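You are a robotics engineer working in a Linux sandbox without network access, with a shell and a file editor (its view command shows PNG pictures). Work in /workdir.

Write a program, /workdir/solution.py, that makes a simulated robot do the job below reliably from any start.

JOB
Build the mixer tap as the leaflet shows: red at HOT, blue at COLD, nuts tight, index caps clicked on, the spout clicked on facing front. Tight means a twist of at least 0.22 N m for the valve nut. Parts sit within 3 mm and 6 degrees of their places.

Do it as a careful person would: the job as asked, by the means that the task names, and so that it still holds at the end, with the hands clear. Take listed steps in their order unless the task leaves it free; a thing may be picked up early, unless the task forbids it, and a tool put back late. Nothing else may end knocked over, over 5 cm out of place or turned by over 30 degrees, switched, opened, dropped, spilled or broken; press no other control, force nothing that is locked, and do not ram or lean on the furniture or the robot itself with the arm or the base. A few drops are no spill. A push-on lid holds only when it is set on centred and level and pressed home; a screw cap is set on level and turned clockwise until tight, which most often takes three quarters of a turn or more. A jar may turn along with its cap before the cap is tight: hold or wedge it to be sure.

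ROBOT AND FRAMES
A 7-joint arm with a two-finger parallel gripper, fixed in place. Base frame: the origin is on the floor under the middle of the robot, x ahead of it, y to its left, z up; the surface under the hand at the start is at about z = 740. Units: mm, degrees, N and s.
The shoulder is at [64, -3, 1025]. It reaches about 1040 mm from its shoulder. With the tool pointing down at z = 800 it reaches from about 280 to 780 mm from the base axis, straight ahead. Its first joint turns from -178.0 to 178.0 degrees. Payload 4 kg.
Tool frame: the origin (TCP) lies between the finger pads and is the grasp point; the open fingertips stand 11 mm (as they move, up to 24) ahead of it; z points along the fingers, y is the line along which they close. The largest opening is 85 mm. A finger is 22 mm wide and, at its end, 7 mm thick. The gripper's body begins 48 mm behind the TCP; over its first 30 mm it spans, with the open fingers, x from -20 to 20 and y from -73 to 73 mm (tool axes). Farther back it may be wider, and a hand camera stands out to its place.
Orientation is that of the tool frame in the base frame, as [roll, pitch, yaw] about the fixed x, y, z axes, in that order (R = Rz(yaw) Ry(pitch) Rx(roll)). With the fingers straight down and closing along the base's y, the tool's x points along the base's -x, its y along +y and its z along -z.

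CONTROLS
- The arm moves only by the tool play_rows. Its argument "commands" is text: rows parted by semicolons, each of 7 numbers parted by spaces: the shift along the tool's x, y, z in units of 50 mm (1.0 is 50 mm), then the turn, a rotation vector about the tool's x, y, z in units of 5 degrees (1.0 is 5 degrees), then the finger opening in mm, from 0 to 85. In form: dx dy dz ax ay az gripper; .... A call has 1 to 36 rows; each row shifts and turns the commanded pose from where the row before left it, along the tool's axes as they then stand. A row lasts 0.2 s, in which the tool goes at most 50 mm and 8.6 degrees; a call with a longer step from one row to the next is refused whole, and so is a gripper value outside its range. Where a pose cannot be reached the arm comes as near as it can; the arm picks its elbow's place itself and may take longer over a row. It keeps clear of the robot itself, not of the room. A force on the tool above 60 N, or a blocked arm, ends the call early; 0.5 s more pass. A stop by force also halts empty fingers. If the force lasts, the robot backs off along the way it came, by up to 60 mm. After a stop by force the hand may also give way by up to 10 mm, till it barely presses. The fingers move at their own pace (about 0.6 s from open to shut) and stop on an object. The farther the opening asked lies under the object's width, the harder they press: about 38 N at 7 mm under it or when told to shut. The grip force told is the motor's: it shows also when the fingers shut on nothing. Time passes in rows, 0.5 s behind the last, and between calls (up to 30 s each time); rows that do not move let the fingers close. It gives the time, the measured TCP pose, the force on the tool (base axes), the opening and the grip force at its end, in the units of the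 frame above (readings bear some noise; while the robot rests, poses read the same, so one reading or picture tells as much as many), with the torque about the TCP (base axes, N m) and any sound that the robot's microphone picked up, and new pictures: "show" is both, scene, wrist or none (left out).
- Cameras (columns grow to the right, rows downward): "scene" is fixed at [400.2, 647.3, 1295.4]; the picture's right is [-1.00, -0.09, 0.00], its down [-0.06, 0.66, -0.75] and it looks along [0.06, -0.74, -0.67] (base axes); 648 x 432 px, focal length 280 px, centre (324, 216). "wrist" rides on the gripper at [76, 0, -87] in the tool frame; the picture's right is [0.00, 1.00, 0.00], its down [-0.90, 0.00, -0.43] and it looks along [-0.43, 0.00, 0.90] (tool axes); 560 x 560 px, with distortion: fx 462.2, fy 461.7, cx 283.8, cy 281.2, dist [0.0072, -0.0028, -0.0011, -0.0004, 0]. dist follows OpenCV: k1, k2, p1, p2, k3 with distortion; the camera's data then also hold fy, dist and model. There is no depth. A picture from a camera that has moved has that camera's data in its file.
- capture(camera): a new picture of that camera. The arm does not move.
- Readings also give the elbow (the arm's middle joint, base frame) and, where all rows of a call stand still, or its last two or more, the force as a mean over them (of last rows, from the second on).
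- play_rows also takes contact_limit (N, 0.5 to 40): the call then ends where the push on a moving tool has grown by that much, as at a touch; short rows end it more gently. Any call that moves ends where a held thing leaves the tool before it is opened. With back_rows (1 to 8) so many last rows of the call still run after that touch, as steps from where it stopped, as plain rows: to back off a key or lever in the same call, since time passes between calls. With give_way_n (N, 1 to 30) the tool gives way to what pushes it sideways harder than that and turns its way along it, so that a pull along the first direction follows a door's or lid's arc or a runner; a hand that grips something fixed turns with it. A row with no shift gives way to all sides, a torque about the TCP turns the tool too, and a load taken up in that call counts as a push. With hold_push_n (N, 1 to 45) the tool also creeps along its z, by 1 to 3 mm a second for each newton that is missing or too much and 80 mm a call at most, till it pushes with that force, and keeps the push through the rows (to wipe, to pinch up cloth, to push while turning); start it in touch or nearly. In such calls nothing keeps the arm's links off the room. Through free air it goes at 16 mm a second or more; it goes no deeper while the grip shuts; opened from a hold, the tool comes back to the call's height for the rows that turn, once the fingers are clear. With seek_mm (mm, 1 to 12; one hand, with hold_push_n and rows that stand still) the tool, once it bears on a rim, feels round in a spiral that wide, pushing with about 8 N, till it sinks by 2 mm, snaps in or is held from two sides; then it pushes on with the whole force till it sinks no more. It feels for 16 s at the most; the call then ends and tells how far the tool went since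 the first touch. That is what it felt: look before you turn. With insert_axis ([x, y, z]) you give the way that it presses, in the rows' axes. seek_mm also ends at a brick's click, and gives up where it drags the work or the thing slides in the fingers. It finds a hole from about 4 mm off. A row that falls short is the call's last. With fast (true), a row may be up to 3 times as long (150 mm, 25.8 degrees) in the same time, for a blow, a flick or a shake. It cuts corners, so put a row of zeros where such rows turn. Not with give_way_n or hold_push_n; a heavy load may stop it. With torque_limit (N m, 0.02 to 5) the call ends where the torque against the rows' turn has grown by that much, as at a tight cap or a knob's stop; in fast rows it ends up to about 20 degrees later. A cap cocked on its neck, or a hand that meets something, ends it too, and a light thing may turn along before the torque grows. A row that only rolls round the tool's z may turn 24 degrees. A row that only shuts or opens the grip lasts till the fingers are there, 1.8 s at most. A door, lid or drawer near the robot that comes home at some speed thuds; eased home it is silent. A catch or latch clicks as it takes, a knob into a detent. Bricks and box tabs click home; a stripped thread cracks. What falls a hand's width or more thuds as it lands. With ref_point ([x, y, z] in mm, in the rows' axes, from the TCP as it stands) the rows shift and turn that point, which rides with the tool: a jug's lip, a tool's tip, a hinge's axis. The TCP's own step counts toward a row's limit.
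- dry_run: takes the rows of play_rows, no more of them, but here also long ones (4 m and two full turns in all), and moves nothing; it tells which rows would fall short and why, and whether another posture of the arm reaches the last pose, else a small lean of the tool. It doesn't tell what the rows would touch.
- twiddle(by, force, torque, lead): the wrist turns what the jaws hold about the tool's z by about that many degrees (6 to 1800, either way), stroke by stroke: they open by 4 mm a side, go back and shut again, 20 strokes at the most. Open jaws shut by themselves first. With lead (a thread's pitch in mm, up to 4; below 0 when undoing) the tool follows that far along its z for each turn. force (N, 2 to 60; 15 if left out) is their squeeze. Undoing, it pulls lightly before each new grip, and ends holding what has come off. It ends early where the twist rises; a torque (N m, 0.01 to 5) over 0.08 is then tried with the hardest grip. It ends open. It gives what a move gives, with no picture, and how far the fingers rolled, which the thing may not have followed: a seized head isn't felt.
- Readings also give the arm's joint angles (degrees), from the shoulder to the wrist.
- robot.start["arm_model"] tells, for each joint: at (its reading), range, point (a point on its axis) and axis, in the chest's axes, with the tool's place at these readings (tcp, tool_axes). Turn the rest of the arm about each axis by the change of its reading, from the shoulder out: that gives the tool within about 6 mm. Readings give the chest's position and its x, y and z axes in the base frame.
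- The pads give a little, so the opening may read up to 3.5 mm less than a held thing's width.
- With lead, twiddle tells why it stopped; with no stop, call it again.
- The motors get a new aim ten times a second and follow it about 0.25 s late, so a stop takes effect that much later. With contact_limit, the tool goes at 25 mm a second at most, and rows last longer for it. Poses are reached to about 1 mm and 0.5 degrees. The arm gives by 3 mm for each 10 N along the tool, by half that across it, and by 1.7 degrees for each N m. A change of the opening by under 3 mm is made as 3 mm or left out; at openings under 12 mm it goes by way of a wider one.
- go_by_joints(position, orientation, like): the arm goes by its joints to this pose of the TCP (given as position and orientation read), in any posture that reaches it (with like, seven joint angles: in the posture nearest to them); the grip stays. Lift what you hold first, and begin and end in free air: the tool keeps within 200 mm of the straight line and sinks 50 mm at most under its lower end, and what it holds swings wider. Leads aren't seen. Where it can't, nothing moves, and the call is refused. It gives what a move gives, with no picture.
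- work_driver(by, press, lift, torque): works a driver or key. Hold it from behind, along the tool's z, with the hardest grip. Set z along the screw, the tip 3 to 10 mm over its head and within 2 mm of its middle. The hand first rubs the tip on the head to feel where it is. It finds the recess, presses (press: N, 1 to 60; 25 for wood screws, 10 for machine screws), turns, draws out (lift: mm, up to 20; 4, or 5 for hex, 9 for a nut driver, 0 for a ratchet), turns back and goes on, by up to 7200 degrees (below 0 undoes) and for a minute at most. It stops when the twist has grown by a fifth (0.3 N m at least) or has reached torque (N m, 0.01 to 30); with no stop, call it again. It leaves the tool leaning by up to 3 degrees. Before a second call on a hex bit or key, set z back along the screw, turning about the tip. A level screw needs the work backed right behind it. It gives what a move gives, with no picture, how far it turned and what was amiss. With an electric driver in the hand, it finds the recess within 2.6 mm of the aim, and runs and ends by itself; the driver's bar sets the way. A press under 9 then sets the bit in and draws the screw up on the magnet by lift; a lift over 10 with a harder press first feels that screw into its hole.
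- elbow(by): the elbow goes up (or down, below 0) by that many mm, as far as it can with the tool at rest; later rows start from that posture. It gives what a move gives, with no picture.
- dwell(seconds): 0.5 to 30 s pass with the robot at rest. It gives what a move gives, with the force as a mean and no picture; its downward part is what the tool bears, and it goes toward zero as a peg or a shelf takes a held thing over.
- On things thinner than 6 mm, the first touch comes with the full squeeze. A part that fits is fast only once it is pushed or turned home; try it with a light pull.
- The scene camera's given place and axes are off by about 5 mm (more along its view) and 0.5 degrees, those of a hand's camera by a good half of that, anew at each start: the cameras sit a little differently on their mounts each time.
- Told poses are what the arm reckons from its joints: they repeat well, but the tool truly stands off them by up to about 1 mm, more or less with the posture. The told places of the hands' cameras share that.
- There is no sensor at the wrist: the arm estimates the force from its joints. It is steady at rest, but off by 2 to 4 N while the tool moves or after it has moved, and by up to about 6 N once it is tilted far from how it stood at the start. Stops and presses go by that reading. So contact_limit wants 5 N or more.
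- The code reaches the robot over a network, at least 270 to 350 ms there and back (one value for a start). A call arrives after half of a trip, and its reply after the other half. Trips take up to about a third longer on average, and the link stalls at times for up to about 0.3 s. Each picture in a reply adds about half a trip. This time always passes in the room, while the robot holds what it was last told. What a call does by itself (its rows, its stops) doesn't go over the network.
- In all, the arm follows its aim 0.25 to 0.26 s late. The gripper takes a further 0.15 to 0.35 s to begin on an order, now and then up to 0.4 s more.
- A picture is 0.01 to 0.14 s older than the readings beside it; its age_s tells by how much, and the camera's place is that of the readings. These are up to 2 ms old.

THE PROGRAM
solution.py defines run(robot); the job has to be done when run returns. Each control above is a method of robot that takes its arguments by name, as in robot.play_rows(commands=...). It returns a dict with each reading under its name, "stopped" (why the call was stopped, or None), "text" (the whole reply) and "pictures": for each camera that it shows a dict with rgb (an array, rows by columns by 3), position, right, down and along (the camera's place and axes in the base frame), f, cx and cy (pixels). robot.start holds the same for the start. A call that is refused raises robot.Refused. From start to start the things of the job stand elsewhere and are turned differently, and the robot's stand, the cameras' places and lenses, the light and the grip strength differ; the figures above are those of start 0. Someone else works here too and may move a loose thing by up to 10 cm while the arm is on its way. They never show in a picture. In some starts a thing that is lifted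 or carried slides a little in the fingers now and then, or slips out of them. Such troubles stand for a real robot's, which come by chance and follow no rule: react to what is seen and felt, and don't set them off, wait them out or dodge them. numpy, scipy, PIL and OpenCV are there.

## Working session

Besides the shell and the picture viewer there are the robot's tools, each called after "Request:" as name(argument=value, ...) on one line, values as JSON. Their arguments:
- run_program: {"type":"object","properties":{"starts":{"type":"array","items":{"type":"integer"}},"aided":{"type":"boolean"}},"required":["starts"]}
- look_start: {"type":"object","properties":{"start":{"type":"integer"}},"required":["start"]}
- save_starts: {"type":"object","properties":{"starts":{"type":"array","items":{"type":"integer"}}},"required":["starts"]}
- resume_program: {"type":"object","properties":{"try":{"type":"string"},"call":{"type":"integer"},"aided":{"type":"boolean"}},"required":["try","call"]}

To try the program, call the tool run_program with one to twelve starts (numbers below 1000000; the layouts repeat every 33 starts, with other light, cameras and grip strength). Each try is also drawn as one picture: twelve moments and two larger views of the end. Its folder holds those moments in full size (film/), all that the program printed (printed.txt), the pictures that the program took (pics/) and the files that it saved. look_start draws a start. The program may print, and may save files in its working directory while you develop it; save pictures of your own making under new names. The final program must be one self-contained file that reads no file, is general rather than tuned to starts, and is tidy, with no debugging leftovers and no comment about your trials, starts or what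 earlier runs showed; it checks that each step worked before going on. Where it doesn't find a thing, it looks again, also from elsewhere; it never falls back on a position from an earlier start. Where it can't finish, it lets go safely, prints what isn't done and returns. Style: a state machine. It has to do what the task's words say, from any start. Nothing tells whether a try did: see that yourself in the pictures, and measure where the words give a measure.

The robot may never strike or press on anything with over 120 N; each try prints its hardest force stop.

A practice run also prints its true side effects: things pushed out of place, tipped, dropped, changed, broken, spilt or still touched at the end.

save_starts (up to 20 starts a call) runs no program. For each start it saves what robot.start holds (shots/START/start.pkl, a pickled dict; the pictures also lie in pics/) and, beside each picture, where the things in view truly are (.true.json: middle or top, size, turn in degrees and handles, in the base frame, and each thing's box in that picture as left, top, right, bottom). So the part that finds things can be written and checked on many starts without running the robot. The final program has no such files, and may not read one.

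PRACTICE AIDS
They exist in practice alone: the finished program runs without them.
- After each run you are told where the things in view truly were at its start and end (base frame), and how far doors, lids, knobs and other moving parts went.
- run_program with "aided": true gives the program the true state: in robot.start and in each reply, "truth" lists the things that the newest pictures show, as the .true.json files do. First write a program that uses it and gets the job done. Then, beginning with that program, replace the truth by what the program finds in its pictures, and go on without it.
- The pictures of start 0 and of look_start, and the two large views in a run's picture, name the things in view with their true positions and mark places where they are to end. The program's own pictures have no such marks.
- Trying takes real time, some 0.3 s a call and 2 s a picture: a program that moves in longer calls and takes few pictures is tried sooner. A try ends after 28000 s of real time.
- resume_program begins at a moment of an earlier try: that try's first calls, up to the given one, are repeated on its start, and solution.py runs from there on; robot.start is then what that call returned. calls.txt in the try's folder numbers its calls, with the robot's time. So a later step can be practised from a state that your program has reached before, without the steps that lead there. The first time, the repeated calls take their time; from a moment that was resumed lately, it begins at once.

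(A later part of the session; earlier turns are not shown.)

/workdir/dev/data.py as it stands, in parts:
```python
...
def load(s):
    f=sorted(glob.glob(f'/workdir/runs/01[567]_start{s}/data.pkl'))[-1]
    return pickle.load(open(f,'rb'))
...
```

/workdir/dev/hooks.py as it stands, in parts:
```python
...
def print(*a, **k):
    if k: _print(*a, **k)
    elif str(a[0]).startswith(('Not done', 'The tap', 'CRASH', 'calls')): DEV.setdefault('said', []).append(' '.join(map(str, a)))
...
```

```bash
cd /workdir && cat src/10_head.py src/20_parts.py src/48_world.py; cat dev/hooks.py dev/inject.py dev/build.sh dev/sum.sh
```

```text
"""Builds the mixer tap in the leaflet's order.

The hand camera finds the tap's plate, is calibrated on it and then finds every part.
A state machine takes the parts one by one through find, grasp, carry, fit and check.
Units are mm, degrees, N and N m; poses are (position, rotation matrix) in the base frame.
"""
import itertools
from dataclasses import dataclass

import cv2
import numpy as np
from scipy.optimize import least_squares
from scipy.spatial.transform import Rotation

BENCH = 740.0
UP = np.array([0.0, 0.0, 1.0])


# ---------------------------------------------------------------- geometry

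def wrap(angle, period=360.0):
    return (angle + period / 2) % period - period / 2


def turn(vector):
    """Rotation matrix of a rotation vector in degrees."""
    return cv2.Rodrigues(np.radians(np.asarray(vector, float)))[0]


def turn_vector(matrix):
    return Rotation.from_matrix(matrix).as_rotvec(degrees=True)


def about_z(angle):
    return turn([0, 0, angle])


def about_x(angle):
    return turn([angle, 0, 0])


def about_y(angle):
    return turn([0, angle, 0])


def bearing(vector):
    return float(np.degrees(np.arctan2(vector[1], vector[0])))


def unit(vector):
    return vector / np.linalg.norm(vector, axis=-1, keepdims=True)


def at_height(point, z):
    return np.array([point[0], point[1], z], float)


def apart(a, b):
    """Level distance between two points."""
    return float(np.hypot(a[0] - b[0], a[1] - b[1]))


def apart3(a, b):
    """Distance between the positions of two poses."""
    return float(np.linalg.norm(a[0] - b[0]))


def attitude(heading, lean=0.0):
    """Fingers down and the camera towards `heading`; the fingertips lean that way too."""
    return about_z(heading) @ about_y(-lean) @ np.diag([1.0, -1.0, -1.0])


def line(start, end, step, angle_step=6.0):
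    """Poses from one pose (left out) straight to another, in steps no longer than given."""
    shift, spin = end[0] - start[0], turn_vector(start[1].T @ end[1])
    n = int(np.ceil(max(np.linalg.norm(shift) / step, np.linalg.norm(spin) / angle_step, 1)))
    return [(start[0] + shift * k / n, start[1] @ turn(spin * k / n)) for k in range(1, n + 1)]


# ---------------------------------------------------------------- the tap and its parts

@dataclass(frozen=True)
class Kind:
    """A kind of part. Heights count from its foot, those of its place on the tap from the bench."""
    name: str
    shape: tuple    # (radius, top) of the upright cylinders that enclose it
    rims: tuple     # (height, radius) of the level circles that show from above
    width: float    # gap of the fingers on it
    tips: float     # height of the fingertips on it
    entry: float    # height of its foot where it would stick if it were off centre
    seat: float     # height of its foot where it comes to rest
    straddle: float  # gap at which the fingertips land on its top once it is fitted
    colour: str = ""

    @property
    def height(self):
        return max(top for _, top in self.shape)

    @property
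    def waist(self):
        """The height at which it is gripped when it has fallen."""
        return RISER - 9 if self.name == "spout" else self.shape[0][1] / 2

    @property
    def girth(self):
        """The gap of the fingers on it when it has fallen."""
        return self.width if self.name == "spout" else 2 * self.shape[0][0] - 0.5

    @property
    def slack(self):
        """How far it can slide down in the fingers and still be held."""
        return min(self.height - self.tips - 5, 28)

    @property
    def clicks(self):
        return self.name.endswith(("cap", "spout"))

    def level_rims(self, foot=0.0):
        return [(0, 0, foot + height, radius) for height, radius in self.rims]


RED_VALVE, BLUE_VALVE = (Kind(f"{colour} valve", ((11.2, 20), (5, 62)), ((20, 11), (61.5, 4.4)),
                              10, 28, 74, 54, 0, colour) for colour in ("red", "blue"))
NUT = Kind("valve nut", ((20.6, 16),), ((16, 20.5), (16, 5.2)), 40.3, 3, 103, 68, 18)
SHROUD = Kind("valve shroud", ((25.2, 26),), ((26, 24.9), (26, 5.5)), 49, 8, 92, 60, 18)
HANDLE = Kind("cross handle", ((29, 21),), ((21, 11.4), (21, 5.3)), 33, 5, 116, 86, 16)
RED_CAP, BLUE_CAP = (Kind(f"{colour} index cap", ((9.5, 14),), ((13, 8.5),), 18.9, 3, 116, 107.3, 0, colour)
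                     for colour in ("red", "blue"))
RING = Kind("bearing ring", ((17.6, 9),), ((9, 17.6), (8.5, 10.8)), 34.6, 2, 110, 68, 26)
COLLAR = Kind("spout collar", ((22, 14),), ((14, 21.8), (14, 11)), 43.8, 3, 110, 68, 28)
SPOUT = Kind("spout", ((14.5, 34), (10, 99)), (), 19.6, 70, 110, 82, 0)

STEPS = [(RED_VALVE, "hot"), (BLUE_VALVE, "cold"), (NUT, "hot"), (NUT, "cold"),
         (SHROUD, "hot"), (SHROUD, "cold"), (HANDLE, "hot"), (HANDLE, "cold"),
         (RED_CAP, "hot"), (BLUE_CAP, "cold"), (RING, "middle"), (COLLAR, "middle"), (SPOUT, "middle")]
SMALL_KINDS = [RED_VALVE, BLUE_VALVE, NUT, SHROUD, HANDLE, RED_CAP, BLUE_CAP, RING, COLLAR]

# The body in the frame of its plate: x to the back, y to the left. Rims are (x, y, height, radius).
SOCKET_Y, PLATE_HEIGHT = 90.0, 12.0
SOCKET_RIMS = [(0, 0, 74, 16), (0, 0, 74, 12.5), (0, 0, 60, 25)]
SPIGOT_RIMS = [(0, 0, 110, 8.5), (0, 0, 68, 22)]
PLATE_SCREWS = [(x, y, 13, 4) for x in (-42, 42) for y in (-138, 138)]
BODY_RIMS = ([(0, y, h, r) for y in (-SOCKET_Y, SOCKET_Y) for _, _, h, r in SOCKET_RIMS]
             + SPIGOT_RIMS + PLATE_SCREWS)
LABEL = (-43.0, 11.0)      # x and height of the HOT and COLD labels
ARM_HEIGHT = 11.7          # of a handle's four arms
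NUT_PITCH, NUT_TRAVEL, NUT_TORQUE = 1.5, 5.0, 0.35

# The spout rises from its foot and arches over along its y axis; its stand is measured from that foot.
STAND_HEIGHT, RISER, ARCH, TUBE = 12.0, 99.0, 60.4, 9.8

LEAFLET_WIDTH, LEAFLET_HEIGHT, LEAFLET_SLOPE = 420.0, 265.0, 0.45


def column(x, y, radius, top, foot=0.0):
    """Obstacles are upright blocks with round corners: x, y, radius, foot, top, half sides and yaw."""
    return x, y, radius, foot, top, 0, 0, 0


def slab(xs, ys, top):
    return np.mean(xs), np.mean(ys), 0, -20, top, np.ptp(xs) / 2, np.ptp(ys) / 2, 0


def on_arch(bend):
    """The middle of the spout's tube where it has bent by this angle."""
    return np.array([0, ARCH, RISER]) - about_x(-bend) @ [0, ARCH, 0]


def part_blocks(kind):
    """A part as blocks about its own foot; the spout's arch runs along y."""
    blocks = [column(0, 0, radius, top) for radius, top in kind.shape]
    if kind is SPOUT:
        blocks += [column(x, y, 10.5, z + 10, z - 10) for x, y, z in map(on_arch, range(10, 181, 10))]
        blocks.append(column(0, 2 * ARCH, 13, 100, 70))
    return blocks


BODY_BLOCKS = ([slab((-55, 55), (-150, 150), PLATE_HEIGHT), slab((-13, 13), (-70, 70), 55)]
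               + [column(0, y, r, top) for y in (-SOCKET_Y, SOCKET_Y) for r, top in ((25, 60), (16.5, 74))]
               + [column(0, 0, 22, 68), column(0, 0, 10.5, 110)])
STAND_BLOCKS = [slab((-25, 25), (-25, 145), 0), column(0, 0, 10, 28), column(0, 2 * ARCH, 13, 74)]
LEAFLET_LEVELS = [0, 4, 8, 13, 19, 26, 35, *range(45, int(LEAFLET_HEIGHT) + 1, 20)]
LEAFLET_BLOCKS = [slab((LEAFLET_SLOPE * foot - min(foot / 10, 5), 190), (-4 - LEAFLET_WIDTH / 2, LEAFLET_WIDTH / 2 + 4),
                       top) for foot, top in zip(LEAFLET_LEVELS, LEAFLET_LEVELS[1:])]


@dataclass(eq=False)
class Thing:
    """Where something stands: the middle of its foot and its turn about the upright."""
    place: np.ndarray
    yaw: float = 0.0
    kind: Kind = None
    score: float = 0.0

    def point(self, offset):
        return self.place + np.asarray(offset, float) @ about_z(self.yaw).T

    def local(self, point):
        return (point - self.place) @ about_z(self.yaw)

    def blocks(self, blocks):
        """Blocks in the thing's own frame, carried over to the base frame."""
        blocks = np.array(blocks, float)
        blocks[:, :2] = self.point(blocks[:, :3] * [1, 1, 0])[:, :2]
        blocks[:, 3:5] += self.place[2]
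        blocks[:, 7] += self.yaw
        return blocks


# ---------------------------------------------------------------- what is known of the bench

class World:
    """The tap, the spout's stand, the leaflet, the loose parts and the parts already fitted."""

    def __init__(self):
        self.tap = self.stand = self.leaflet = None
        self.hot_side = 1
        self.loose = []
        self.fitted = []
        self.upright = []       # places of loose parts that are known to stand the right way up

    def station(self, name, height=0.0):
        side = {"hot": self.hot_side, "middle": 0, "cold": -self.hot_side}[name]
        return self.tap.point([0, side * SOCKET_Y, height])

    def seated(self, kind, name):
        """A part as it is to end on the tap. The spout's outlet then points to the front."""
        return Thing(self.station(name, kind.seat), self.tap.yaw + 90, kind)

    def twist(self, part):
        """How far a fitted handle or spout is turned from the way it is to stand."""
        return wrap(part.yaw - self.tap.yaw - 90, 90 if part.kind is HANDLE else 360)

    def blocks(self, without=None):
        """Everything that stands on the bench but for one part, as blocks in the base frame."""
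        fixed = ((self.tap, BODY_BLOCKS), (self.stand, STAND_BLOCKS), (self.leaflet, LEAFLET_BLOCKS))
        groups = [thing.blocks(blocks) for thing, blocks in fixed if thing]
        groups += [part.blocks(part_blocks(part.kind)) for part in self.loose + self.fitted
                   if not (without and part.kind is without.kind and apart(part.place, without.place) < 6)]
        return np.vstack(groups + [[column(0, 0, 1500, BENCH - 100)]])

    def top(self, name):
        """How high a station reaches with what is fitted on it."""
        return max(top for x, y, _, _, top, *_ in self.blocks() if apart((x, y), self.station(name)) < 2) - BENCH

    def around(self, part):
        """The blocks but for a part and what it sits on, which the fingers are made to pass closely."""
        blocks = self.blocks(without=part)
        under = (np.hypot(*(blocks[:, :2] - part.place[:2]).T) < 2) | (
            (blocks[:, 4] < part.place[2]) & (blocks[:, 2] == 0))
        return blocks[~under]

    def open_bench(self, place):
        """Whether a loose part can stand here: not on the plate, the stand or the leaflet."""
        taken = ((self.tap, (-60, -155), (60, 155)), (self.stand, (-30, -30), (30, 150)),
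                 (self.leaflet, (0, -LEAFLET_WIDTH / 2), (400, LEAFLET_WIDTH / 2)))
        return not any(thing and np.all((thing.local(place)[:2] > low) & (thing.local(place)[:2] < high))
                       for thing, low, high in taken)

    def trusts(self, part):
        return any(apart(part.place, place) < 6 for place in self.upright)

    def clear_spot(self, kind, spots):
        """Forgets the loose parts that were taken to stand where a part with these outline spots is."""
        def free(place):
            return np.hypot(*(np.atleast_2d(spots) - place)[:, :2].T).min() > 12.5

        self.loose = [part for part in self.loose if free(part.place) and not part.kind is kind is SPOUT]
        self.upright = [place for place in self.upright if free(place)]

    def sightings(self, view, half=340):
        """The loose parts in a view. The tap and the leaflet's drawings are masked first."""
        for name in ("hot", "middle", "cold"):
            view.hide(self.station(name) + rim_points([(0, 0, 13, 26), (0, 0, 90, 26), (0, 0, 120, 12)])[0])
        if self.leaflet:
            view.hide(self.leaflet.point([(LEAFLET_SLOPE * z + 10, side * (LEAFLET_WIDTH / 2 - 10), z)
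                                          for z in (0, min(LEAFLET_HEIGHT, 0.6 * (view.position[2] - BENCH)))
                                          for side in (-1, 1)]))
        return [part for part in find_parts(view, half) if self.open_bench(part.place)]

    def take_stock(self, views):
        """Replaces the small loose parts by those in these views."""
        seen = [part for view in views for part in self.sightings(view)]
        support = [sum(other.score for other in seen if other.kind is part.kind and apart(other.place, part.place) < 6)
                   for part in seen]
        for part, total in zip(seen, support):
            part.score += 0.2 * (total - part.score)
        self.loose = strongest(seen) + [part for part in self.loose if part.kind is SPOUT]

    def notice(self, view, half):
        """Adds the parts in a view that stand where none was known."""
        self.loose += [part for part in self.sightings(view, half)
                       if all(apart(part.place, other.place) > 25 for other in self.loose)]


# ---- development only: logging
import pickle, sys, time, traceback
LOG = open('log.txt', 'w'); SHOTS = []; DEV = dict(extra=True, state='')
def dlog(*a):
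    print(*a, file=LOG); LOG.flush()
_print = print
def print(*a, **k):
    if k: _print(*a, **k)
    elif str(a[0]).startswith(('Not done', 'The tap', 'CRASH', 'calls')): DEV.setdefault('said', []).append(' '.join(map(str, a)))
def r1(x): return np.round(np.asarray(x, float), 1).tolist()
class Spy:
    def __init__(s, robot):
        s.r = robot; s.start = robot.start; s.Refused = robot.Refused; s.n = 0; s.job = None; s.T = {}
    def __getattr__(s, name):
        def call(**k):
            try: r = getattr(s.r, name)(**k)
            except s.r.Refused as e:
                dlog('REFUSED', name, e); raise
            s.n += 1
            if name == 'capture':
                j = s.job; pic = r['pictures'][k['camera']]
                SHOTS.append(dict(n=s.n, state=DEV['state'], step=13 - len(j.todo), pic={a: (cv2.imencode('.jpg', b, [1, 98])[1] if a == 'rgb' else b) for a, b in pic.items()}, cam=k['camera'], pose=j.hand.pose, gap=j.hand.gap, mount=j.mount, tap=j.world.tap and (j.world.tap.place, j.world.tap.yaw), truth=r.get('truth'), hold=j.hold and (j.hold.lean, j.hold.foot)))
                s.truth = r.get('truth') or []
                for t in s.truth:
                    old = s.T.setdefault(t['name'], [])
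                    if not any(np.linalg.norm(np.subtract(o['centre'], t['centre'])) < 1.5 and abs(o['tilt'] - t['tilt']) < 3 for o in old):
                        if len(j.todo) < 13 or DEV['state'] not in ('seek_tap', 'survey', 'calibrate'): dlog('      TRUE', t['name'], t['centre'], 'yaw', t['yaw'], 'tilt', t['tilt'], t['foot_top_z'])
                        old.append(t)
                dlog('   #%d capture %d' % (s.n, len(SHOTS) - 1))
            else:
                extra = [l for l in r['text'].split('\n') if not l.startswith(('time', 'position', 'orientation', 'ft_force', 'wrist_torque', 'finger_gap', 'grasp_force', 'joint', 'elbow', 'chest', 'mean force'))]
                dlog('   #%d %s t%.0f' % (s.n, name[:4], r['time']), {a: b for a, b in k.items() if a not in ('commands', 'like', 'position', 'orientation')} or '', 'aim', r1(s.job.hand.aim[0]) if name == 'play_rows' else r1(k.get('position', 0)), 'at', r['position'], r['orientation'], 'F', r['ft_force'], 'T', r['wrist_torque'], 'g', r['finger_gap'], 'q3 %.0f' % r['joint angles'][2], ' | '.join(extra)[:300].replace("the force on the tool changed by as much as was asked; the commanded pose now lies on the row's line, as far along as the tool got", 'TOUCH'))
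            return r
        return call
def spy_state(name):
    f = getattr(Job, name)
    def g(self, *a):
        DEV['state'] = name
        dlog(name.upper(), self.todo[0][0].name + ' ' + self.todo[0][1] if self.todo else '', *a, *(['part', r1(self.part.place), 'yaw %.0f' % self.part.yaw, 'lean', self.access.hold.lean, 'head %.0f' % self.access.heading] if name in ('approach', 'grasp') else []))
        if DEV['extra'] and name in ('carry', 'fit'):
            self.hand.play([self.hand.aim] * 1); self.robot.capture(camera='wrist')
            t = min([t for t in self.robot.truth if t['name'].endswith(self.kind.name)], key=lambda t: apart(t['centre'], self.foot()), default=None)
            if t and self.kind is not SPOUT:
                R = about_z(bearing(self.hand.pose[1][:, 0]))
                dlog('   INHAND', name, self.kind.name, r1((np.array(t['centre']) - self.foot() - UP * t['size'][2] / 2) @ R), 'tilt', t['tilt'], 'gap', self.hand.gap)
        if name == 'calibrate' or name == 'choose' and len(self.todo) == 13: dlog('   tap', r1(self.world.tap.place), round(self.world.tap.yaw, 2), r1(self.mount), [(p.kind.name, r1(p.place[:2]), round(p.score, 2)) for p in self.world.loose])
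        if DEV['extra'] and name in ('setback',) and isinstance(a[0], Dropped):
            self.robot.capture(camera='wrist'); self.robot.capture(camera='scene')
        if name == 'setback' and not isinstance(a[0], (Dropped, Trouble)): dlog('Traceback', repr(a[0]), traceback.format_exception(a[0])[-3:])
        if name in ('aim', 'advance') and self.kind in (HANDLE, SPOUT): dlog('   twist %.1f' % self.world.twist(self.part))
        if name == 'pick_up': dlog('   fallen', r1(self.part.waist), 'axis', np.round(self.part.axes[:, 2], 2).tolist(), 'S %.2f' % self.part.score)
        if name == 'examine': dlog('   suspects', [(r1(p.waist), round(p.tilt), round(float(p.score), 2)) for p in self.suspects])
        if name == 'set_down': dlog('   hold lean', self.hold.lean, r1(self.hold.foot), self.hold.tilts())
        if name == 'carry' and 'inject' in globals(): inject(self)
        if name == 'fit' and 'inject' in globals(): inject_fit(self)
        return f(self, *a)
    setattr(Job, name, g)
for _n in [n for n, f in list(vars(Job).items()) if callable(f) and n not in ('__init__', 'run', 'guarded', 'travel', 'look', 'look_down', 'foot', 'look_closely', 'look_at_stand', 'count_in', 'push_home', 'close_on', 'retreat', 'let_off')]: spy_state(_n)
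def run(robot):
    spy = Spy(robot); job = spy.job = Job(spy); DEV['extra'] = 'truth' in robot.start; t0 = time.time()
    try: job.run()
    except Exception: traceback.print_exc(file=LOG); print('CRASH', traceback.format_exc()[-300:])
    finally:
        LOG.flush(); pickle.dump(SHOTS, open('shots.pkl', 'wb')); print('calls', spy.n, 'sim', job.hand.reading['time'], 'real', round(time.time() - t0)); _print(DEV['said'][0], len(DEV['said']) - 1, DEV['said'][-1])

# ---- experiment: let parts go on their way, to practise the recovery
INJECT = dict(done=set(), rng=None)
def inject(job):
    step = 13 - len(job.todo); hand = job.hand
    if INJECT['rng'] is None: INJECT['rng'] = np.random.default_rng(int(np.asarray(job.robot.start['pictures']['wrist']['rgb'], float).sum()))
    rng = INJECT['rng']
    if step in INJECT['done']: return
    INJECT['done'].add(step)
    if rng.random() > CHANCE.get(job.kind.name.split()[-1], 0.4): return
    t = rng.uniform(0.0, 0.8) ** 1.5; goal = (1 - t) * job.foot() + t * job.world.station(job.station)
    goal[2] = BENCH + rng.uniform(55, 150)
    spheres = np.vstack([hand_spheres(70), job.hold.spheres()])
    pose = job.hold.pose(goal, job.access.heading)
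    lean = turn([*rng.normal(0, 18 if job.kind is not SPOUT else 3, 2), 0])
    for up in range(0, 200, 10):
        p = job.arm.eased((pose[0] + up * UP, lean @ pose[1]))
        if p and clearance([p], spheres, job.world.blocks()) > 12: break
    else: return
    job.travel(p); hand.grip(job.kind.width + 14); hand.play([hand.aim] * 6)
    dlog('INJECT', job.kind.name, r1(job.foot()))
    raise Dropped('it was let go')
CHANCE = dict(valve=0.25, nut=0.3, shroud=0.3, handle=0.3, cap=0.45, ring=0.4, collar=0.3, spout=1)

def inject_fit(job):
    if job.kind in (HANDLE, SPOUT) and INJECT['rng'].random() < 0.6:
        a = INJECT['rng'].uniform(-12, 12); job.access.heading += a; dlog('INJECT twist', round(a, 1))
        job.hand.move(job.hold.pose(job.foot(), job.access.heading), 5)
#!/bin/bash
cd /workdir
case "$1" in final) cat src/[1-6]*.py > solution.py;; inject) cat src/[1-6]*.py dev/hooks.py dev/inject.py > solution.py;; *) cat src/[1-6]*.py dev/hooks.py > solution.py;; esac
python -m py_compile solution.py; wc -l solution.py
#!/bin/bash
# summary of a run's logs
for d in /workdir/runs/$1*; do echo "== $(basename $d)"; grep -hE "^(COUNT_SETBACK|REFUSED|Traceback)|seek_mm" $d/log.txt | cut -c1-${2:-200} | uniq -c | head -12; done
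```

```bash
cd /workdir && sed -n 185,225p runs/030_start122/log.txt | cut -c1-260; echo ------; grep -n "FIT spout" runs/030_start120/log.txt; tail -60 runs/030_start120/log.txt | cut -c1-220
```

```text
   #142 go_b t301  aim [419.5, -131.6, 1059.2] at [419.2, -132.1, 1059.5] [179.9, -40.6, -19.9] F [3.0, -0.9, 0.6] T [0.24, 0.34, -0.3] g 85.2 q3 -1 
   #143 capture 45
   #144 go_b t304  aim [414.0, 51.0, 1059.2] at [414.0, 50.8, 1058.9] [179.8, -40.3, 8.0] F [3.4, -2.0, -0.2] T [0.21, 0.44, 0.02] g 85.2 q3 -1 
   #145 capture 46
   #146 go_b t306  aim [418.7, 234.3, 1052.5] at [419.0, 233.9, 1052.3] [179.6, -43.1, 33.1] F [4.3, -0.5, 0.3] T [-0.05, 0.72, 0.11] g 85.2 q3 -3 
   #147 capture 47
EXAMINE valve nut hot
   suspects [([661.5, 236.7, 760.3], 90, 0.11), ([489.4, -130.8, 748.0], 0, 0.0)]
   #148 play t322  aim [418.7, 234.3, 1052.5] at [418.8, 233.7, 1052.4] [179.7, -43.2, 33.1] F [3.9, -0.1, 0.5] T [-0.09, 0.71, 0.05] g 85.2 q3 -3 
   #149 go_b t330  aim [631.7, 314.3, 888.0] at [631.8, 314.5, 887.9] [-179.9, -46.3, -69.5] F [1.1, 0.9, 2.9] T [0.19, 0.24, -0.3] g 85.2 q3 3 
   #150 capture 48
   #151 play t334 {'contact_limit': 14.0} aim [631.7, 314.3, 888.0] at [631.7, 314.3, 945.5] [-177.1, -46.2, -71.4] F [1.7, 1.0, 0.3] T [-0.23, 0.01, -0.39] g 85.2 q3 -0 
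   #152 go_b t339  aim [566.4, 252.8, 945.0] at [566.0, 253.2, 945.0] [179.9, -52.6, -9.5] F [3.2, -0.4, 1.2] T [0.16, 0.32, -0.3] g 85.2 q3 -1 
   #153 play t343 {'contact_limit': 14.0} aim [566.4, 252.8, 945.0] at [566.3, 253.0, 878.2] [179.8, -52.6, -9.5] F [1.9, -1.1, 2.4] T [0.2, 0.34, -0.05] g 85.2 q3 -1 
   #154 capture 49
   #155 play t345 {'contact_limit': 14.0} aim [566.4, 252.8, 878.7] at [566.5, 253.0, 884.8] [179.9, -52.6, -9.5] F [1.5, 0.3, 0.1] T [0.03, 0.2, -0.27] g 85.2 q3 -1 
   #156 go_b t352  aim [658.4, 278.9, 840.9] at [658.5, 278.8, 841.0] [-177.9, -35.9, 34.6] F [1.5, -1.9, -0.5] T [0.3, 0.47, 0.16] g 85.2 q3 -24 
   #157 go_b t357  aim [647.9, 162.2, 892.2] at [641.2, 166.5, 811.9] [-177.6, -16.1, 52.2] F [5.1, 2.3, 1.5] T [0.13, 0.54, -0.07] g 85.2 q3 -6 stops so far: 1, the hardest at 60 N | stopped: the force on the tool passed its limit at 60 N (the readings are fr
SETBACK valve nut hot the arm was stopped on its way
COUNT_SETBACK valve nut hot the arm was stopped on its way
WITHDRAW valve nut hot
   #158 play t360  aim [641.2, 166.5, 811.9] at [641.2, 168.3, 812.0] [-177.3, -16.7, 53.0] F [4.1, 1.0, -0.2] T [0.0, 0.46, 0.01] g 85.2 q3 -7 stops so far: 1, the hardest at 60 N
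   #159 play t362  aim [641.2, 166.5, 811.9] at [631.9, 153.1, 857.5] [-177.5, -17.3, 53.4] F [2.0, 1.0, 0.1] T [-0.08, 0.3, 0.13] g 85.2 q3 -8 stops so far: 1, the hardest at 60 N
SEARCH valve nut hot
   #160 play t363  aim [634.4, 154.3, 859.9] at [631.9, 153.1, 857.4] [-177.5, -17.3, 53.4] F [1.9, 1.1, 0.0] T [-0.08, 0.28, 0.12] g 85.2 q3 -8 stops so far: 1, the hardest at 60 N
   #161 play t365 {'contact_limit': 14.0} aim [634.4, 154.3, 859.9] at [631.8, 152.5, 882.1] [-177.5, -17.3, 53.4] F [1.9, 0.1, -1.7] T [0.0, 0.3, -0.13] g 85.2 q3 -8 stops so far: 1, the hardest at 60 N
   #162 go_b t369  aim [449.0, 376.2, 1078.8] at [449.2, 376.0, 1079.2] [-179.8, -25.4, 44.0] F [2.3, -0.5, -1.7] T [0.19, 0.19, -0.06] g 85.2 q3 -2 stops so far: 1, the hardest at 60 N
   #163 capture 50
   #164 go_b t372  aim [442.2, 165.6, 1078.8] at [442.1, 165.2, 1079.1] [-179.7, -25.7, 23.1] F [2.6, 0.4, -0.6] T [0.09, 0.6, -0.05] g 85.2 q3 6 stops so far: 1, the hardest at 60 N
   #165 capture 51
   #166 go_b t375  aim [439.3, -38.8, 1078.8] at [439.4, -38.9, 1079.0] [-179.9, -25.5, -5.8] F [1.7, 1.3, 1.3] T [-0.03, 0.51, -0.16] g 85.2 q3 1 stops so far: 1, the hardest at 60 N
   #167 capture 52
   #168 go_b t378  aim [443.6, -245.1, 1078.8] at [443.3, -245.4, 1078.8] [-179.9, -25.4, -32.5] F [1.6, -0.4, -1.3] T [-0.05, 0.22, -0.12] g 85.2 q3 2 stops so far: 1, the hardest at 60 N
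   #169 capture 53
   #170 go_b t382  aim [720.8, -251.5, 1078.8] at [721.1, -251.3, 1079.0] [179.9, -25.2, -21.0] F [1.0, -0.9, 0.4] T [0.03, 0.14, -0.11] g 85.2 q3 0 stops so far: 1, the hardest at 60 N
   #171 capture 54
   #172 go_b t385  aim [719.2, -40.7, 1078.8] at [719.8, -41.4, 1078.7] [-180.0, -25.4, -3.4] F [1.0, -2.2, 1.6] T [0.28, 0.22, 0.16] g 85.2 q3 -2 stops so far: 1, the hardest at 60 N
   #173 capture 55
   #174 go_b t387  aim [720.6, 169.6, 1078.8] at [720.7, 169.5, 1078.6] [179.8, -25.3, 14.4] F [2.9, -1.3, 0.1] T [0.21, 0.73, -0.05] g 85.2 q3 -0 stops so far: 1, the hardest at 60 N
   #175 capture 56
   #176 go_b t390  aim [724.3, 381.8, 1078.8] at [724.6, 381.4, 1078.0] [179.9, -25.3, 29.7] F [3.5, -1.3, -0.4] T [0.16, 0.69, 0.01] g 85.2 q3 -2 stops so far: 1, the hardest at 60 N
------
1400:FIT spout collar middle
1600:FIT spout middle
CHECK_SPOUT spout middle
   #1231 play t3246  aim [626.5, -121.7, 924.3] at [622.2, -93.6, 920.1] [-176.1, -87.0, 92.3] F [1.1, 3.3, 2.5] T [-0.65, -0.36, 0.45] g 85.3 q3 -98 
SETBACK spout middle there is no clear way for the hand
COUNT_SETBACK spout middle there is no clear way for the hand
WITHDRAW spout middle
   #1232 play t3248  aim [626.5, -121.7, 924.3] at [622.2, -93.6, 920.0] [-176.1, -87.0, 92.2] F [1.2, 3.4, 2.6] T [-0.66, -0.36, 0.47] g 85.3 q3 -98 
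   #1233 play t3249  aim [626.5, -121.7, 924.3] at [622.0, -96.9, 920.5] [-175.4, -86.7, 91.5] F [0.0, 2.9, 2.9] T [-0.55, -0.34, 0.3] g 85.3 q3 -84 out of reach, approached as far as the arm can: row 1 (row 1: joint 6 a
CHECK_SPOUT spout middle
   #1234 play t3250  aim [633.3, -171.1, 926.9] at [622.2, -97.6, 920.7] [-175.2, -86.6, 91.1] F [0.1, 2.7, 2.8] T [-0.59, -0.29, 0.24] g 85.3 q3 -84 
SETBACK spout middle there is no clear way for the hand
COUNT_SETBACK spout middle there is no clear way for the hand
WITHDRAW spout middle
   #1235 play t3251  aim [633.3, -171.1, 926.9] at [622.2, -97.6, 920.7] [-175.2, -86.6, 91.1] F [-0.2, 3.0, 2.7] T [-0.58, -0.29, 0.19] g 85.3 q3 -84 
   #1236 play t3252  aim [633.3, -171.1, 926.9] at [621.7, -100.2, 920.7] [-175.3, -86.6, 91.3] F [0.2, 3.0, 2.9] T [-0.57, -0.27, 0.13] g 85.3 q3 -84 out of reach, approached as far as the arm can: row 1 (row 1: joint 6
CHECK_SPOUT spout middle
   #1237 play t3254  aim [640.1, -220.6, 929.5] at [621.6, -100.4, 920.6] [-175.2, -86.6, 91.1] F [0.1, 2.8, 2.9] T [-0.57, -0.27, 0.13] g 85.3 q3 -84 
SETBACK spout middle there is no clear way for the hand
COUNT_SETBACK spout middle there is no clear way for the hand
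WITHDRAW spout middle
   #1238 play t3255  aim [640.1, -220.6, 929.5] at [621.6, -100.4, 920.6] [-175.2, -86.6, 91.1] F [0.1, 2.8, 2.8] T [-0.55, -0.27, 0.13] g 85.3 q3 -84 
   #1239 play t3256  aim [640.1, -220.6, 929.5] at [620.6, -103.1, 921.5] [-175.3, -86.6, 90.8] F [-0.1, 2.1, 2.4] T [-0.53, -0.12, 0.2] g 85.3 q3 -84 out of reach, approached as far as the arm can: row 1 (row 1: joint 6
CHECK_SPOUT spout middle
   #1240 play t3257  aim [646.8, -270.1, 932.1] at [620.6, -102.9, 921.4] [-175.2, -86.6, 90.6] F [0.1, 2.3, 2.3] T [-0.52, -0.12, 0.22] g 85.3 q3 -84 
SETBACK spout middle there is no clear way for the hand
COUNT_SETBACK spout middle there is no clear way for the hand
WITHDRAW spout middle
   #1241 play t3258  aim [646.8, -270.1, 932.1] at [620.6, -102.9, 921.4] [-175.2, -86.6, 90.7] F [0.2, 2.2, 2.4] T [-0.54, -0.13, 0.24] g 85.3 q3 -84 
   #1242 play t3260  aim [646.8, -270.1, 932.1] at [619.7, -107.3, 921.7] [179.2, -86.5, 95.9] F [0.6, 2.4, 2.0] T [-0.55, -0.29, 0.25] g 85.3 q3 -84 out of reach, approached as far as the arm can: row 1 (row 1: joint 6 
CHECK_SPOUT spout middle
   #1243 play t3261  aim [653.6, -319.5, 934.7] at [619.9, -106.8, 921.4] [179.7, -86.6, 95.5] F [0.5, 2.5, 2.3] T [-0.6, -0.31, 0.23] g 85.3 q3 -84 
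SETBACK spout middle there is no clear way for the hand
COUNT_SETBACK spout middle there is no clear way for the hand
WITHDRAW spout middle
   #1244 play t3262  aim [653.6, -319.5, 934.7] at [619.9, -106.8, 921.4] [179.6, -86.6, 95.6] F [0.4, 2.7, 2.1] T [-0.57, -0.31, 0.21] g 85.3 q3 -84 
   #1245 play t3263  aim [653.6, -319.5, 934.7] at [619.5, -108.6, 921.2] [179.7, -86.6, 95.0] F [0.4, 2.4, 2.5] T [-0.66, -0.31, 0.32] g 85.3 q3 -84 out of reach, approached as far as the arm can: row 1 (row 1: joint 6 
CHECK_SPOUT spout middle
   #1246 play t3264  aim [660.4, -369.0, 937.3] at [619.5, -108.9, 921.3] [179.5, -86.6, 95.2] F [0.6, 2.5, 2.5] T [-0.65, -0.3, 0.34] g 85.3 q3 -84 
SETBACK spout middle there is no clear way for the hand
COUNT_SETBACK spout middle there is no clear way for the hand
WITHDRAW spout middle
   #1247 play t3266  aim [660.4, -369.0, 937.3] at [619.5, -108.9, 921.3] [179.6, -86.6, 95.1] F [0.5, 2.5, 2.4] T [-0.63, -0.3, 0.32] g 85.3 q3 -84 
   #1248 play t3267  aim [660.4, -369.0, 937.3] at [618.8, -112.0, 922.4] [179.5, -86.6, 95.2] F [1.1, 2.6, 2.3] T [-0.56, -0.24, 0.39] g 85.3 q3 -84 out of reach, approached as far as the arm can: row 1 (row 1: joint 6 
FINISH spout middle
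SETBACK spout middle there is no clear way for the hand
COUNT_SETBACK spout middle there is no clear way for the hand
WITHDRAW spout middle
   #1249 play t3268  aim [667.2, -418.5, 940.0] at [618.8, -111.9, 922.3] [179.6, -86.6, 95.1] F [1.2, 2.5, 2.5] T [-0.6, -0.24, 0.4] g 85.3 q3 -84 
   #1250 play t3269  aim [667.2, -418.5, 940.0] at [618.0, -115.0, 922.4] [179.6, -86.6, 94.6] F [1.3, 2.6, 2.4] T [-0.53, -0.26, 0.44] g 85.3 q3 -84 out of reach, approached as far as the arm can: row 1 (row 1: joint 6 
FINISH spout middle
SETBACK spout middle there is no clear way for the hand
COUNT_SETBACK spout middle there is no clear way for the hand
WITHDRAW spout middle
   #1251 play t3271  aim [673.9, -468.0, 942.6] at [618.1, -114.9, 922.5] [179.5, -86.6, 94.6] F [0.9, 2.4, 2.2] T [-0.51, -0.26, 0.39] g 85.3 q3 -84 
   #1252 play t3272  aim [673.9, -468.0, 942.6] at [617.6, -117.8, 922.5] [179.5, -86.6, 94.7] F [1.6, 2.0, 2.5] T [-0.56, -0.14, 0.51] g 85.3 q3 -84 out of reach, approached as far as the arm can: row 1 (row 1: joint 6 
FINISH spout middle
SETBACK spout middle there is no clear way for the hand
COUNT_SETBACK spout middle there is no clear way for the hand
LET_GO spout middle
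   #1253 play t3273  aim [680.7, -517.4, 945.2] at [617.5, -117.9, 922.5] [179.5, -86.6, 94.6] F [1.8, 2.0, 2.3] T [-0.54, -0.14, 0.53] g 85.3 q3 -84 
   #1254 play t3274 {'contact_limit': 14.0} aim [680.7, -517.4, 945.2] at [617.0, -120.4, 924.2] [-178.9, -86.0, 92.5] F [1.3, 1.9, 2.3] T [-0.53, -0.17, 0.46] g 85.3 q3 -84 out of reach, approached as far as the arm can
```

```bash
cd /workdir && sed -n 1560,1632p runs/030_start120/log.txt | cut -c1-420; python - <<'E'
import pickle
s=pickle.load(open('shots/0/start.pkl','rb')) if __import__('os').path.exists('shots/0/start.pkl') else None
print(s['arm_model'] if s else None)
E
```

```text
   #1187 play t3094 {'contact_limit': 14.0} aim [806.5, 45.1, 817.4] at [806.9, 45.2, 898.8] [179.1, -23.5, 72.9] F [1.5, 0.7, -2.1] T [-0.1, 0.06, 0.29] g 22.9 q3 -2 
   #1188 play t3102  aim [806.5, 45.1, 900.0] at [659.8, 201.0, 900.6] [-179.6, -26.9, 98.5] F [1.1, 0.4, -1.6] T [-0.06, -0.07, 0.24] g 22.9 q3 -9 
   #1189 play t3109  aim [659.7, 200.9, 900.0] at [533.9, 335.8, 900.4] [179.9, -30.0, 121.2] F [0.4, -0.5, -1.7] T [0.12, -0.17, 0.08] g 22.9 q3 -15 
   #1190 play t3113 {'contact_limit': 14.0} aim [533.2, 335.2, 900.0] at [534.1, 335.3, 812.2] [180.0, -30.1, 121.1] F [1.2, 0.4, -0.9] T [-0.14, -0.05, 0.19] g 22.9 q3 -15 
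   #1191 play t3120 {'contact_limit': 10.0} aim [533.2, 335.2, 812.5] at [534.1, 335.0, 768.3] [-179.7, -30.0, 120.7] F [0.4, 0.5, 1.4] T [0.0, 0.01, 0.2] g 22.9 q3 -15 stopped in row 27: TOUCH
   #1192 play t3121  aim [533.2, 335.2, 768.4] at [534.1, 335.0, 768.3] [-179.7, -30.0, 120.7] F [0.6, 1.1, 1.0] T [-0.01, -0.04, 0.22] g 22.9 q3 -15 
WITHDRAW spout middle
   #1193 play t3122  aim [533.2, 335.2, 768.3] at [534.1, 335.0, 768.4] [-179.7, -30.0, 120.7] F [0.8, 0.9, 1.2] T [-0.03, 0.01, 0.24] g 37.2 q3 -15 
   #1194 play t3124  aim [533.2, 335.2, 768.3] at [547.4, 313.0, 811.5] [-179.7, -30.0, 120.7] F [0.7, 1.1, 0.7] T [-0.2, 0.05, 0.11] g 37.2 q3 -15 
EXAMINE spout middle
   suspects [([470.2, 249.6, 754.7], 90, 0.0)]
   #1195 play t3126  aim [546.2, 313.8, 811.6] at [547.4, 313.2, 811.3] [-180.0, -30.3, 120.9] F [0.4, 1.1, 0.9] T [-0.2, 0.02, 0.04] g 85.3 q3 -16 
   #1196 play t3129 {'contact_limit': 14.0} aim [546.2, 313.8, 811.6] at [546.9, 312.9, 840.1] [-180.0, -30.3, 120.9] F [0.1, 0.7, -0.2] T [-0.02, -0.07, 0.09] g 85.3 q3 -16 
   #1197 go_b t3142  aim [472.4, 331.1, 1043.5] at [472.0, 331.2, 1042.9] [180.0, -25.4, -88.5] F [1.4, 0.8, -0.2] T [0.0, 0.48, 0.0] g 85.3 q3 2 
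      TRUE swan neck spout [466.0, 311.0, 752.0] yaw 13.0 tilt 92 [735.0, 770.0]
   #1198 capture 302
   #1199 go_b t3147  aim [314.1, 296.2, 997.8] at [314.2, 296.3, 997.8] [179.7, -52.5, 1.4] F [4.1, -0.3, 2.0] T [0.08, 0.91, 0.52] g 85.3 q3 -4 
   #1200 capture 303
   #1201 go_b t3155  aim [270.4, 115.1, 909.0] at [270.4, 114.8, 908.9] [174.4, 24.9, 39.1] F [0.1, 0.1, 0.7] T [0.04, 0.08, -0.02] g 85.3 q3 -4 
   #1202 go_b t3163  aim [476.7, 140.8, 997.8] at [476.8, 141.3, 997.2] [-179.8, -52.5, 91.3] F [-0.5, 1.1, 1.3] T [-0.26, -0.38, 0.08] g 85.3 q3 -1 
   #1203 capture 304
   #1204 go_b t3167  aim [474.1, 299.8, 1045.2] at [474.1, 300.1, 1045.2] [180.0, -19.4, -178.8] F [-1.4, -0.1, 1.4] T [0.15, -0.2, -0.03] g 85.3 q3 -4 
   #1205 capture 305
COUNT_SETBACK spout middle it lies at a tilt of 92 degrees
PICK_UP spout middle
   fallen [469.7, 254.0, 751.4] axis [1.0, 0.01, -0.03] S 0.19
   #1206 play t3176  aim [474.1, 299.8, 1045.2] at [474.1, 299.9, 1045.1] [179.9, -19.4, -178.9] F [-1.5, -0.2, 1.6] T [0.16, -0.21, -0.03] g 33.5 q3 -4 
   #1207 go_b t3186  aim [477.3, 254.0, 844.2] at [477.4, 253.5, 843.7] [-179.9, 4.9, 0.4] F [0.7, 0.0, 0.3] T [0.1, 0.13, 0.11] g 33.5 q3 0 
   #1208 play t3189 {'contact_limit': 14.0} aim [477.3, 254.0, 844.2] at [474.2, 254.2, 806.4] [-179.9, 4.9, 0.4] F [0.1, -0.1, 0.7] T [0.16, 0.05, 0.06] g 33.5 q3 0 
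   #1209 play t3191 {'contact_limit': 10.0} aim [474.2, 254.0, 806.9] at [470.7, 254.4, 768.9] [-179.9, 4.9, 0.4] F [0.4, 0.0, 0.5] T [0.15, 0.19, 0.05] g 33.5 q3 0 
   #1210 play t3193  aim [471.1, 254.0, 769.5] at [470.9, 254.0, 769.3] [-180.0, 4.9, 0.4] F [0.7, -0.4, 0.2] T [0.11, 0.06, 0.02] g 20.3 q3 0 
   #1211 play t3196  aim [471.1, 254.0, 769.5] at [470.7, 253.7, 814.1] [179.9, 5.0, 0.4] F [0.4, -0.6, -2.0] T [0.17, 0.17, 0.06] g 20.3 q3 0 
CARRY spout middle
   #1212 play t3197  aim [471.1, 254.0, 814.5] at [470.6, 253.7, 814.0] [179.9, 5.0, 0.4] F [0.4, -0.6, -2.1] T [0.17, 0.17, 0.06] g 20.3 q3 0 
      TRUE swan neck spout [466.0, 313.0, 797.0] yaw 11.0 tilt 92 [779.0, 815.0]
   #1213 capture 306
   #1214 play t3206 {'contact_limit': 14.0} aim [471.1, 254.0, 814.5] at [470.7, 253.6, 989.6] [-180.0, 4.6, 0.4] F [-0.4, 0.5, -2.8] T [-0.14, 0.02, 0.05] g 20.3 q3 1 
   #1215 play t3214  aim [471.1, 254.0, 990.0] at [565.8, 104.8, 989.3] [-147.5, -61.3, 39.7] F [1.9, 1.7, -0.5] T [-0.57, -0.01, 0.45] g 20.3 q3 -31 
   #1216 play t3217  aim [565.9, 105.0, 990.0] at [600.0, 51.9, 988.9] [-178.8, -87.0, 89.1] F [0.8, 1.7, 0.0] T [-0.64, -0.44, 0.45] g 20.3 q3 -36 
   #1217 play t3219 {'contact_limit': 14.0} aim [600.1, 51.2, 990.0] at [600.5, 51.3, 972.0] [-178.5, -87.0, 88.8] F [1.2, 1.5, 1.1] T [-0.87, -0.38, 0.51] g 20.3 q3 -36 
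FIT spout middle
   #1218 play t3220  aim [600.1, 51.2, 973.1] at [600.5, 51.3, 972.1] [-178.6, -87.0, 88.9] F [1.2, 1.7, 1.2] T [-0.88, -0.38, 0.5] g 20.3 q3 -36 
      TRUE swan neck spout [542.0, 68.0, 968.0] yaw -90.0 tilt 1 [880.0, 1055.0]
   #1219 capture 307
INJECT twist 7.8
   #1220 play t3222  aim [600.1, 51.2, 973.1] at [603.0, 51.8, 971.5] [177.6, -87.0, 100.5] F [0.4, 1.6, 0.9] T [-0.8, -0.45, 0.32] g 20.3 q3 -36 
   #1221 play t3228 {'contact_limit': 10.0} aim [602.8, 51.5, 972.1] at [603.1, 51.6, 915.1] [177.6, -87.0, 100.3] F [-0.5, 1.8, 0.7] T [-0.62, -0.39, 0.14] g 20.3 q3 -34 
RELEASE spout middle
   #1222 play t3229  aim [602.8, 51.5, 916.9] at [603.2, 51.5, 914.9] [177.0, -87.0, 101.0] F [-0.7, 1.6, 4.2] T [-0.59, -0.37, 0.13] g 20.3 q3 -34 
   #1223 play t3231  aim [602.8, 51.5, 915.1] at [603.2, 51.5, 914.8] [177.2, -87.1, 100.8] F [-1.0, 2.0, 2.4] T [-0.57, -0.29, 0.04] g 33.5 q3 -34 
   #1224 play t3234  aim [602.8, 51.5, 915.1] at [613.4, -23.2, 917.5] [177.0, -87.0, 100.9] F [0.4, 2.3, 1.5] T [-0.35, -0.26, 0.16] g 33.5 q3 -34 
CHECK_SPOUT spout middle
   #1225 play t3236  aim [612.9, -22.7, 919.0] at [613.4, -23.1, 917.5] [177.1, -87.1, 100.9] F [0.3, 2.4, 1.4] T [-0.35, -0.25, 0.13] g 85.3 q3 -34 
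SETBACK spout middle there is no clear way for the hand
COUNT_SETBACK spout middle there is no clear way for the hand
WITHDRAW spout middle
   #1226 play t3238  aim [612.9, -22.7, 919.0] at [613.4, -23.1, 917.5] [177.1, -87.1, 100.9] F [0.3, 2.3, 1.1] T [-0.31, -0.25, 0.14] g 85.3 q3 -34 
   #1227 play t3240  aim [612.9, -22.7, 919.0] at [620.2, -72.8, 919.8] [177.1, -87.1, 100.8] F [0.5, 3.3, 1.9] T [-0.52, -0.31, 0.29] g 85.3 q3 -43 
CHECK_SPOUT spout middle
   #1228 play t3241  aim [619.7, -72.2, 921.6] at [620.2, -72.6, 919.9] [177.1, -87.1, 100.9] F [0.3, 3.2, 1.8] T [-0.51, -0.32, 0.26] g 85.3 q3 -43 
SETBACK spout middle there is no clear way for the hand
COUNT_SETBACK spout middle there is no clear way for the hand
WITHDRAW spout middle
   #1229 play t3242  aim [619.7, -72.2, 921.6] at [620.2, -72.6, 919.9] [177.1, -87.1, 100.9] F [0.3, 3.3, 1.8] T [-0.51, -0.31, 0.27] g 85.3 q3 -43 
   #1230 play t3245  aim [619.7, -72.2, 921.6] at [622.2, -93.7, 920.0] [-175.8, -87.0, 92.0] F [1.1, 3.2, 2.7] T [-0.68, -0.36, 0.45] g 85.3 q3 -98 out of reach, approached as far as the arm can: row 3 (row 3: joint 6 at its end (1 is at the shoulder); short by 9.0 mm and 2.0 degrees)
CHECK_SPOUT spout middle
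   #1231 play t3246  aim [626.5, -121.7, 924.3] at [622.2, -93.6, 920.1] [-176.1, -87.0, 92.3] F [1.1, 3.3, 2.5] T [-0.65, -0.36, 0.45] g 85.3 q3 -98 
SETBACK spout middle there is no clear way for the hand
COUNT_SETBACK spout middle there is no clear way for the hand
WITHDRAW spout middle
   #1232 play t3248  aim [626.5, -121.7, 924.3] at [622.2, -93.6, 920.0] [-176.1, -87.0, 92.2] F [1.2, 3.4, 2.6] T [-0.66, -0.36, 0.47] g 85.3 q3 -98 
   #1233 play t3249  aim [626.5, -121.7, 924.3] at [622.0, -96.9, 920.5] [-175.4, -86.7, 91.5] F [0.0, 2.9, 2.9] T [-0.55, -0.34, 0.3] g 85.3 q3 -84 out of reach, approached as far as the arm can: row 1 (row 1: joint 6 at its end (1 is at the shoulder); short by 6.0 mm and 0.0 degrees)
CHECK_SPOUT spout middle
{'at': [55.58, 15.69, 0.01, 84.87, -0.1, 79.41, 124.44], 'range': [[-175.0, 175.0], [-126.0, 126.0], [-175.0, 175.0], [2.0, 145.0], [-175.0, 175.0], [-117.0, 117.0], [-175.0, 175.0]], 'point': [[60.0, 0.0, -128.4], [64.4, -3.0, 0.0], [101.8, 40.3, 202.5], [128.7, 90.8, 405.1], [239.4, 263.4, 366.9], [298.1, 349.4, 347.5], [297.8, 349.7, 180.1]], 'axis': [[0.0, 0.0, 1.0], [-0.8249, 0.5653, 0.0], [-0.1528, -0.223, -0.9628], [-0.8248, 0.5655, -0.0001], [-0.5559, -0.8108, 0.1831], [-0.8246, 0.5658, 0.0016], [0.001, -0.0014, 1.0]], 'slides': [False, False, False, False, False, False, False], 'tcp': [297.7, 349.9, 38.0], 'tool_axes': [[-1.0, 0.0003, 0.001], [0.0003, 1.0, 0.0014], [-0.001, 0.0014, -1.0]]}
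```

```bash
cd /workdir && ls runs/030_start122 | head; sed -n 150,159p runs/030_start122/calls.txt | cut -c1-400; cat dev/lib.py | head -60
```

```text
calls.txt
film
film.png
log.txt
pics
printed.txt
shots.pkl
solution.py
150 329.9 s capture
151 333.6 s play_rows
152 338.9 s go_by_joints
153 342.9 s play_rows
154 343.3 s capture
155 344.9 s play_rows
156 352.3 s go_by_joints
157 357.4 s go_by_joints
158 359.7 s play_rows
159 361.9 s play_rows
import sys,glob,pickle,time
exec(''.join(open(f).read() for f in sorted(glob.glob('/workdir/src/[1-5]*.py'))))
def shots(run):
    S=pickle.load(open(glob.glob(f'/workdir/runs/{run}*/shots.pkl')[0],'rb'))
    for x in S: x['pic']['rgb']=cv2.imdecode(x['pic']['rgb'],1)
    return S
def mk(x): return View(x['pic'],x['pose'],x['gap'],x['mount'])
def sheet(ims,name,cols=4,size=None):
    ims=[cv2.resize(i,(size,size),interpolation=cv2.INTER_AREA) if size else i for i in ims]
    while len(ims)%cols: ims.append(ims[0]*0)
    cv2.imwrite(f'/workdir/view/{name}.png',np.vstack([np.hstack(ims[k:k+cols]) for k in range(0,len(ims),cols)])[...,::-1])
KINDS={k.name:k for k in SMALL_KINDS+[SPOUT]}
def cases(runs=('023_start76','023_start78','023_start83','023_start84','023_start85','023_start86','023_start87')):
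    out=[]
    for r in runs:
        last=None
        for x in shots(r):
            if isinstance(x['state'],tuple):
                if last!=x['state']: out.append(dict(run=r,kind=KINDS[x['state'][1]],t=x['state'][2],shots=[]))
                last=x['state']; out[-1]['shots'].append(x)
    return out
def draw(x,kind,place,axes,size=140,h=62):
    v=mk(x); T=np.array(outline(kind),float); eye=(v.position-place)@axes; rays=T[:,:3]-eye
    P=T[:,:3]+T[:,13:14]*unit(np.cross(T[:,3:6],rays)); vis=np.maximum(T[:,6:9]@unit(eye),T[:,9:12]@unit(eye))>T[:,12]
    px=v.project(P@axes.T+place); c=px.mean(0)
    if kind is SPOUT: h=170
    k=size/(2*h); im=cv2.warpAffine(x['pic']['rgb'],np.array([[k,0,size/2-k*c[0]],[0,k,size/2-k*c[1]]]),(size,size),flags=cv2.INTER_CUBIC)
    for q in ((px-c)*k+size/2)[vis&(T[:,14]==0)]: cv2.circle(im,tuple(np.round(q*16).astype(int).tolist()),10,(0,255,0),-1,cv2.LINE_AA,4)
    return im
```

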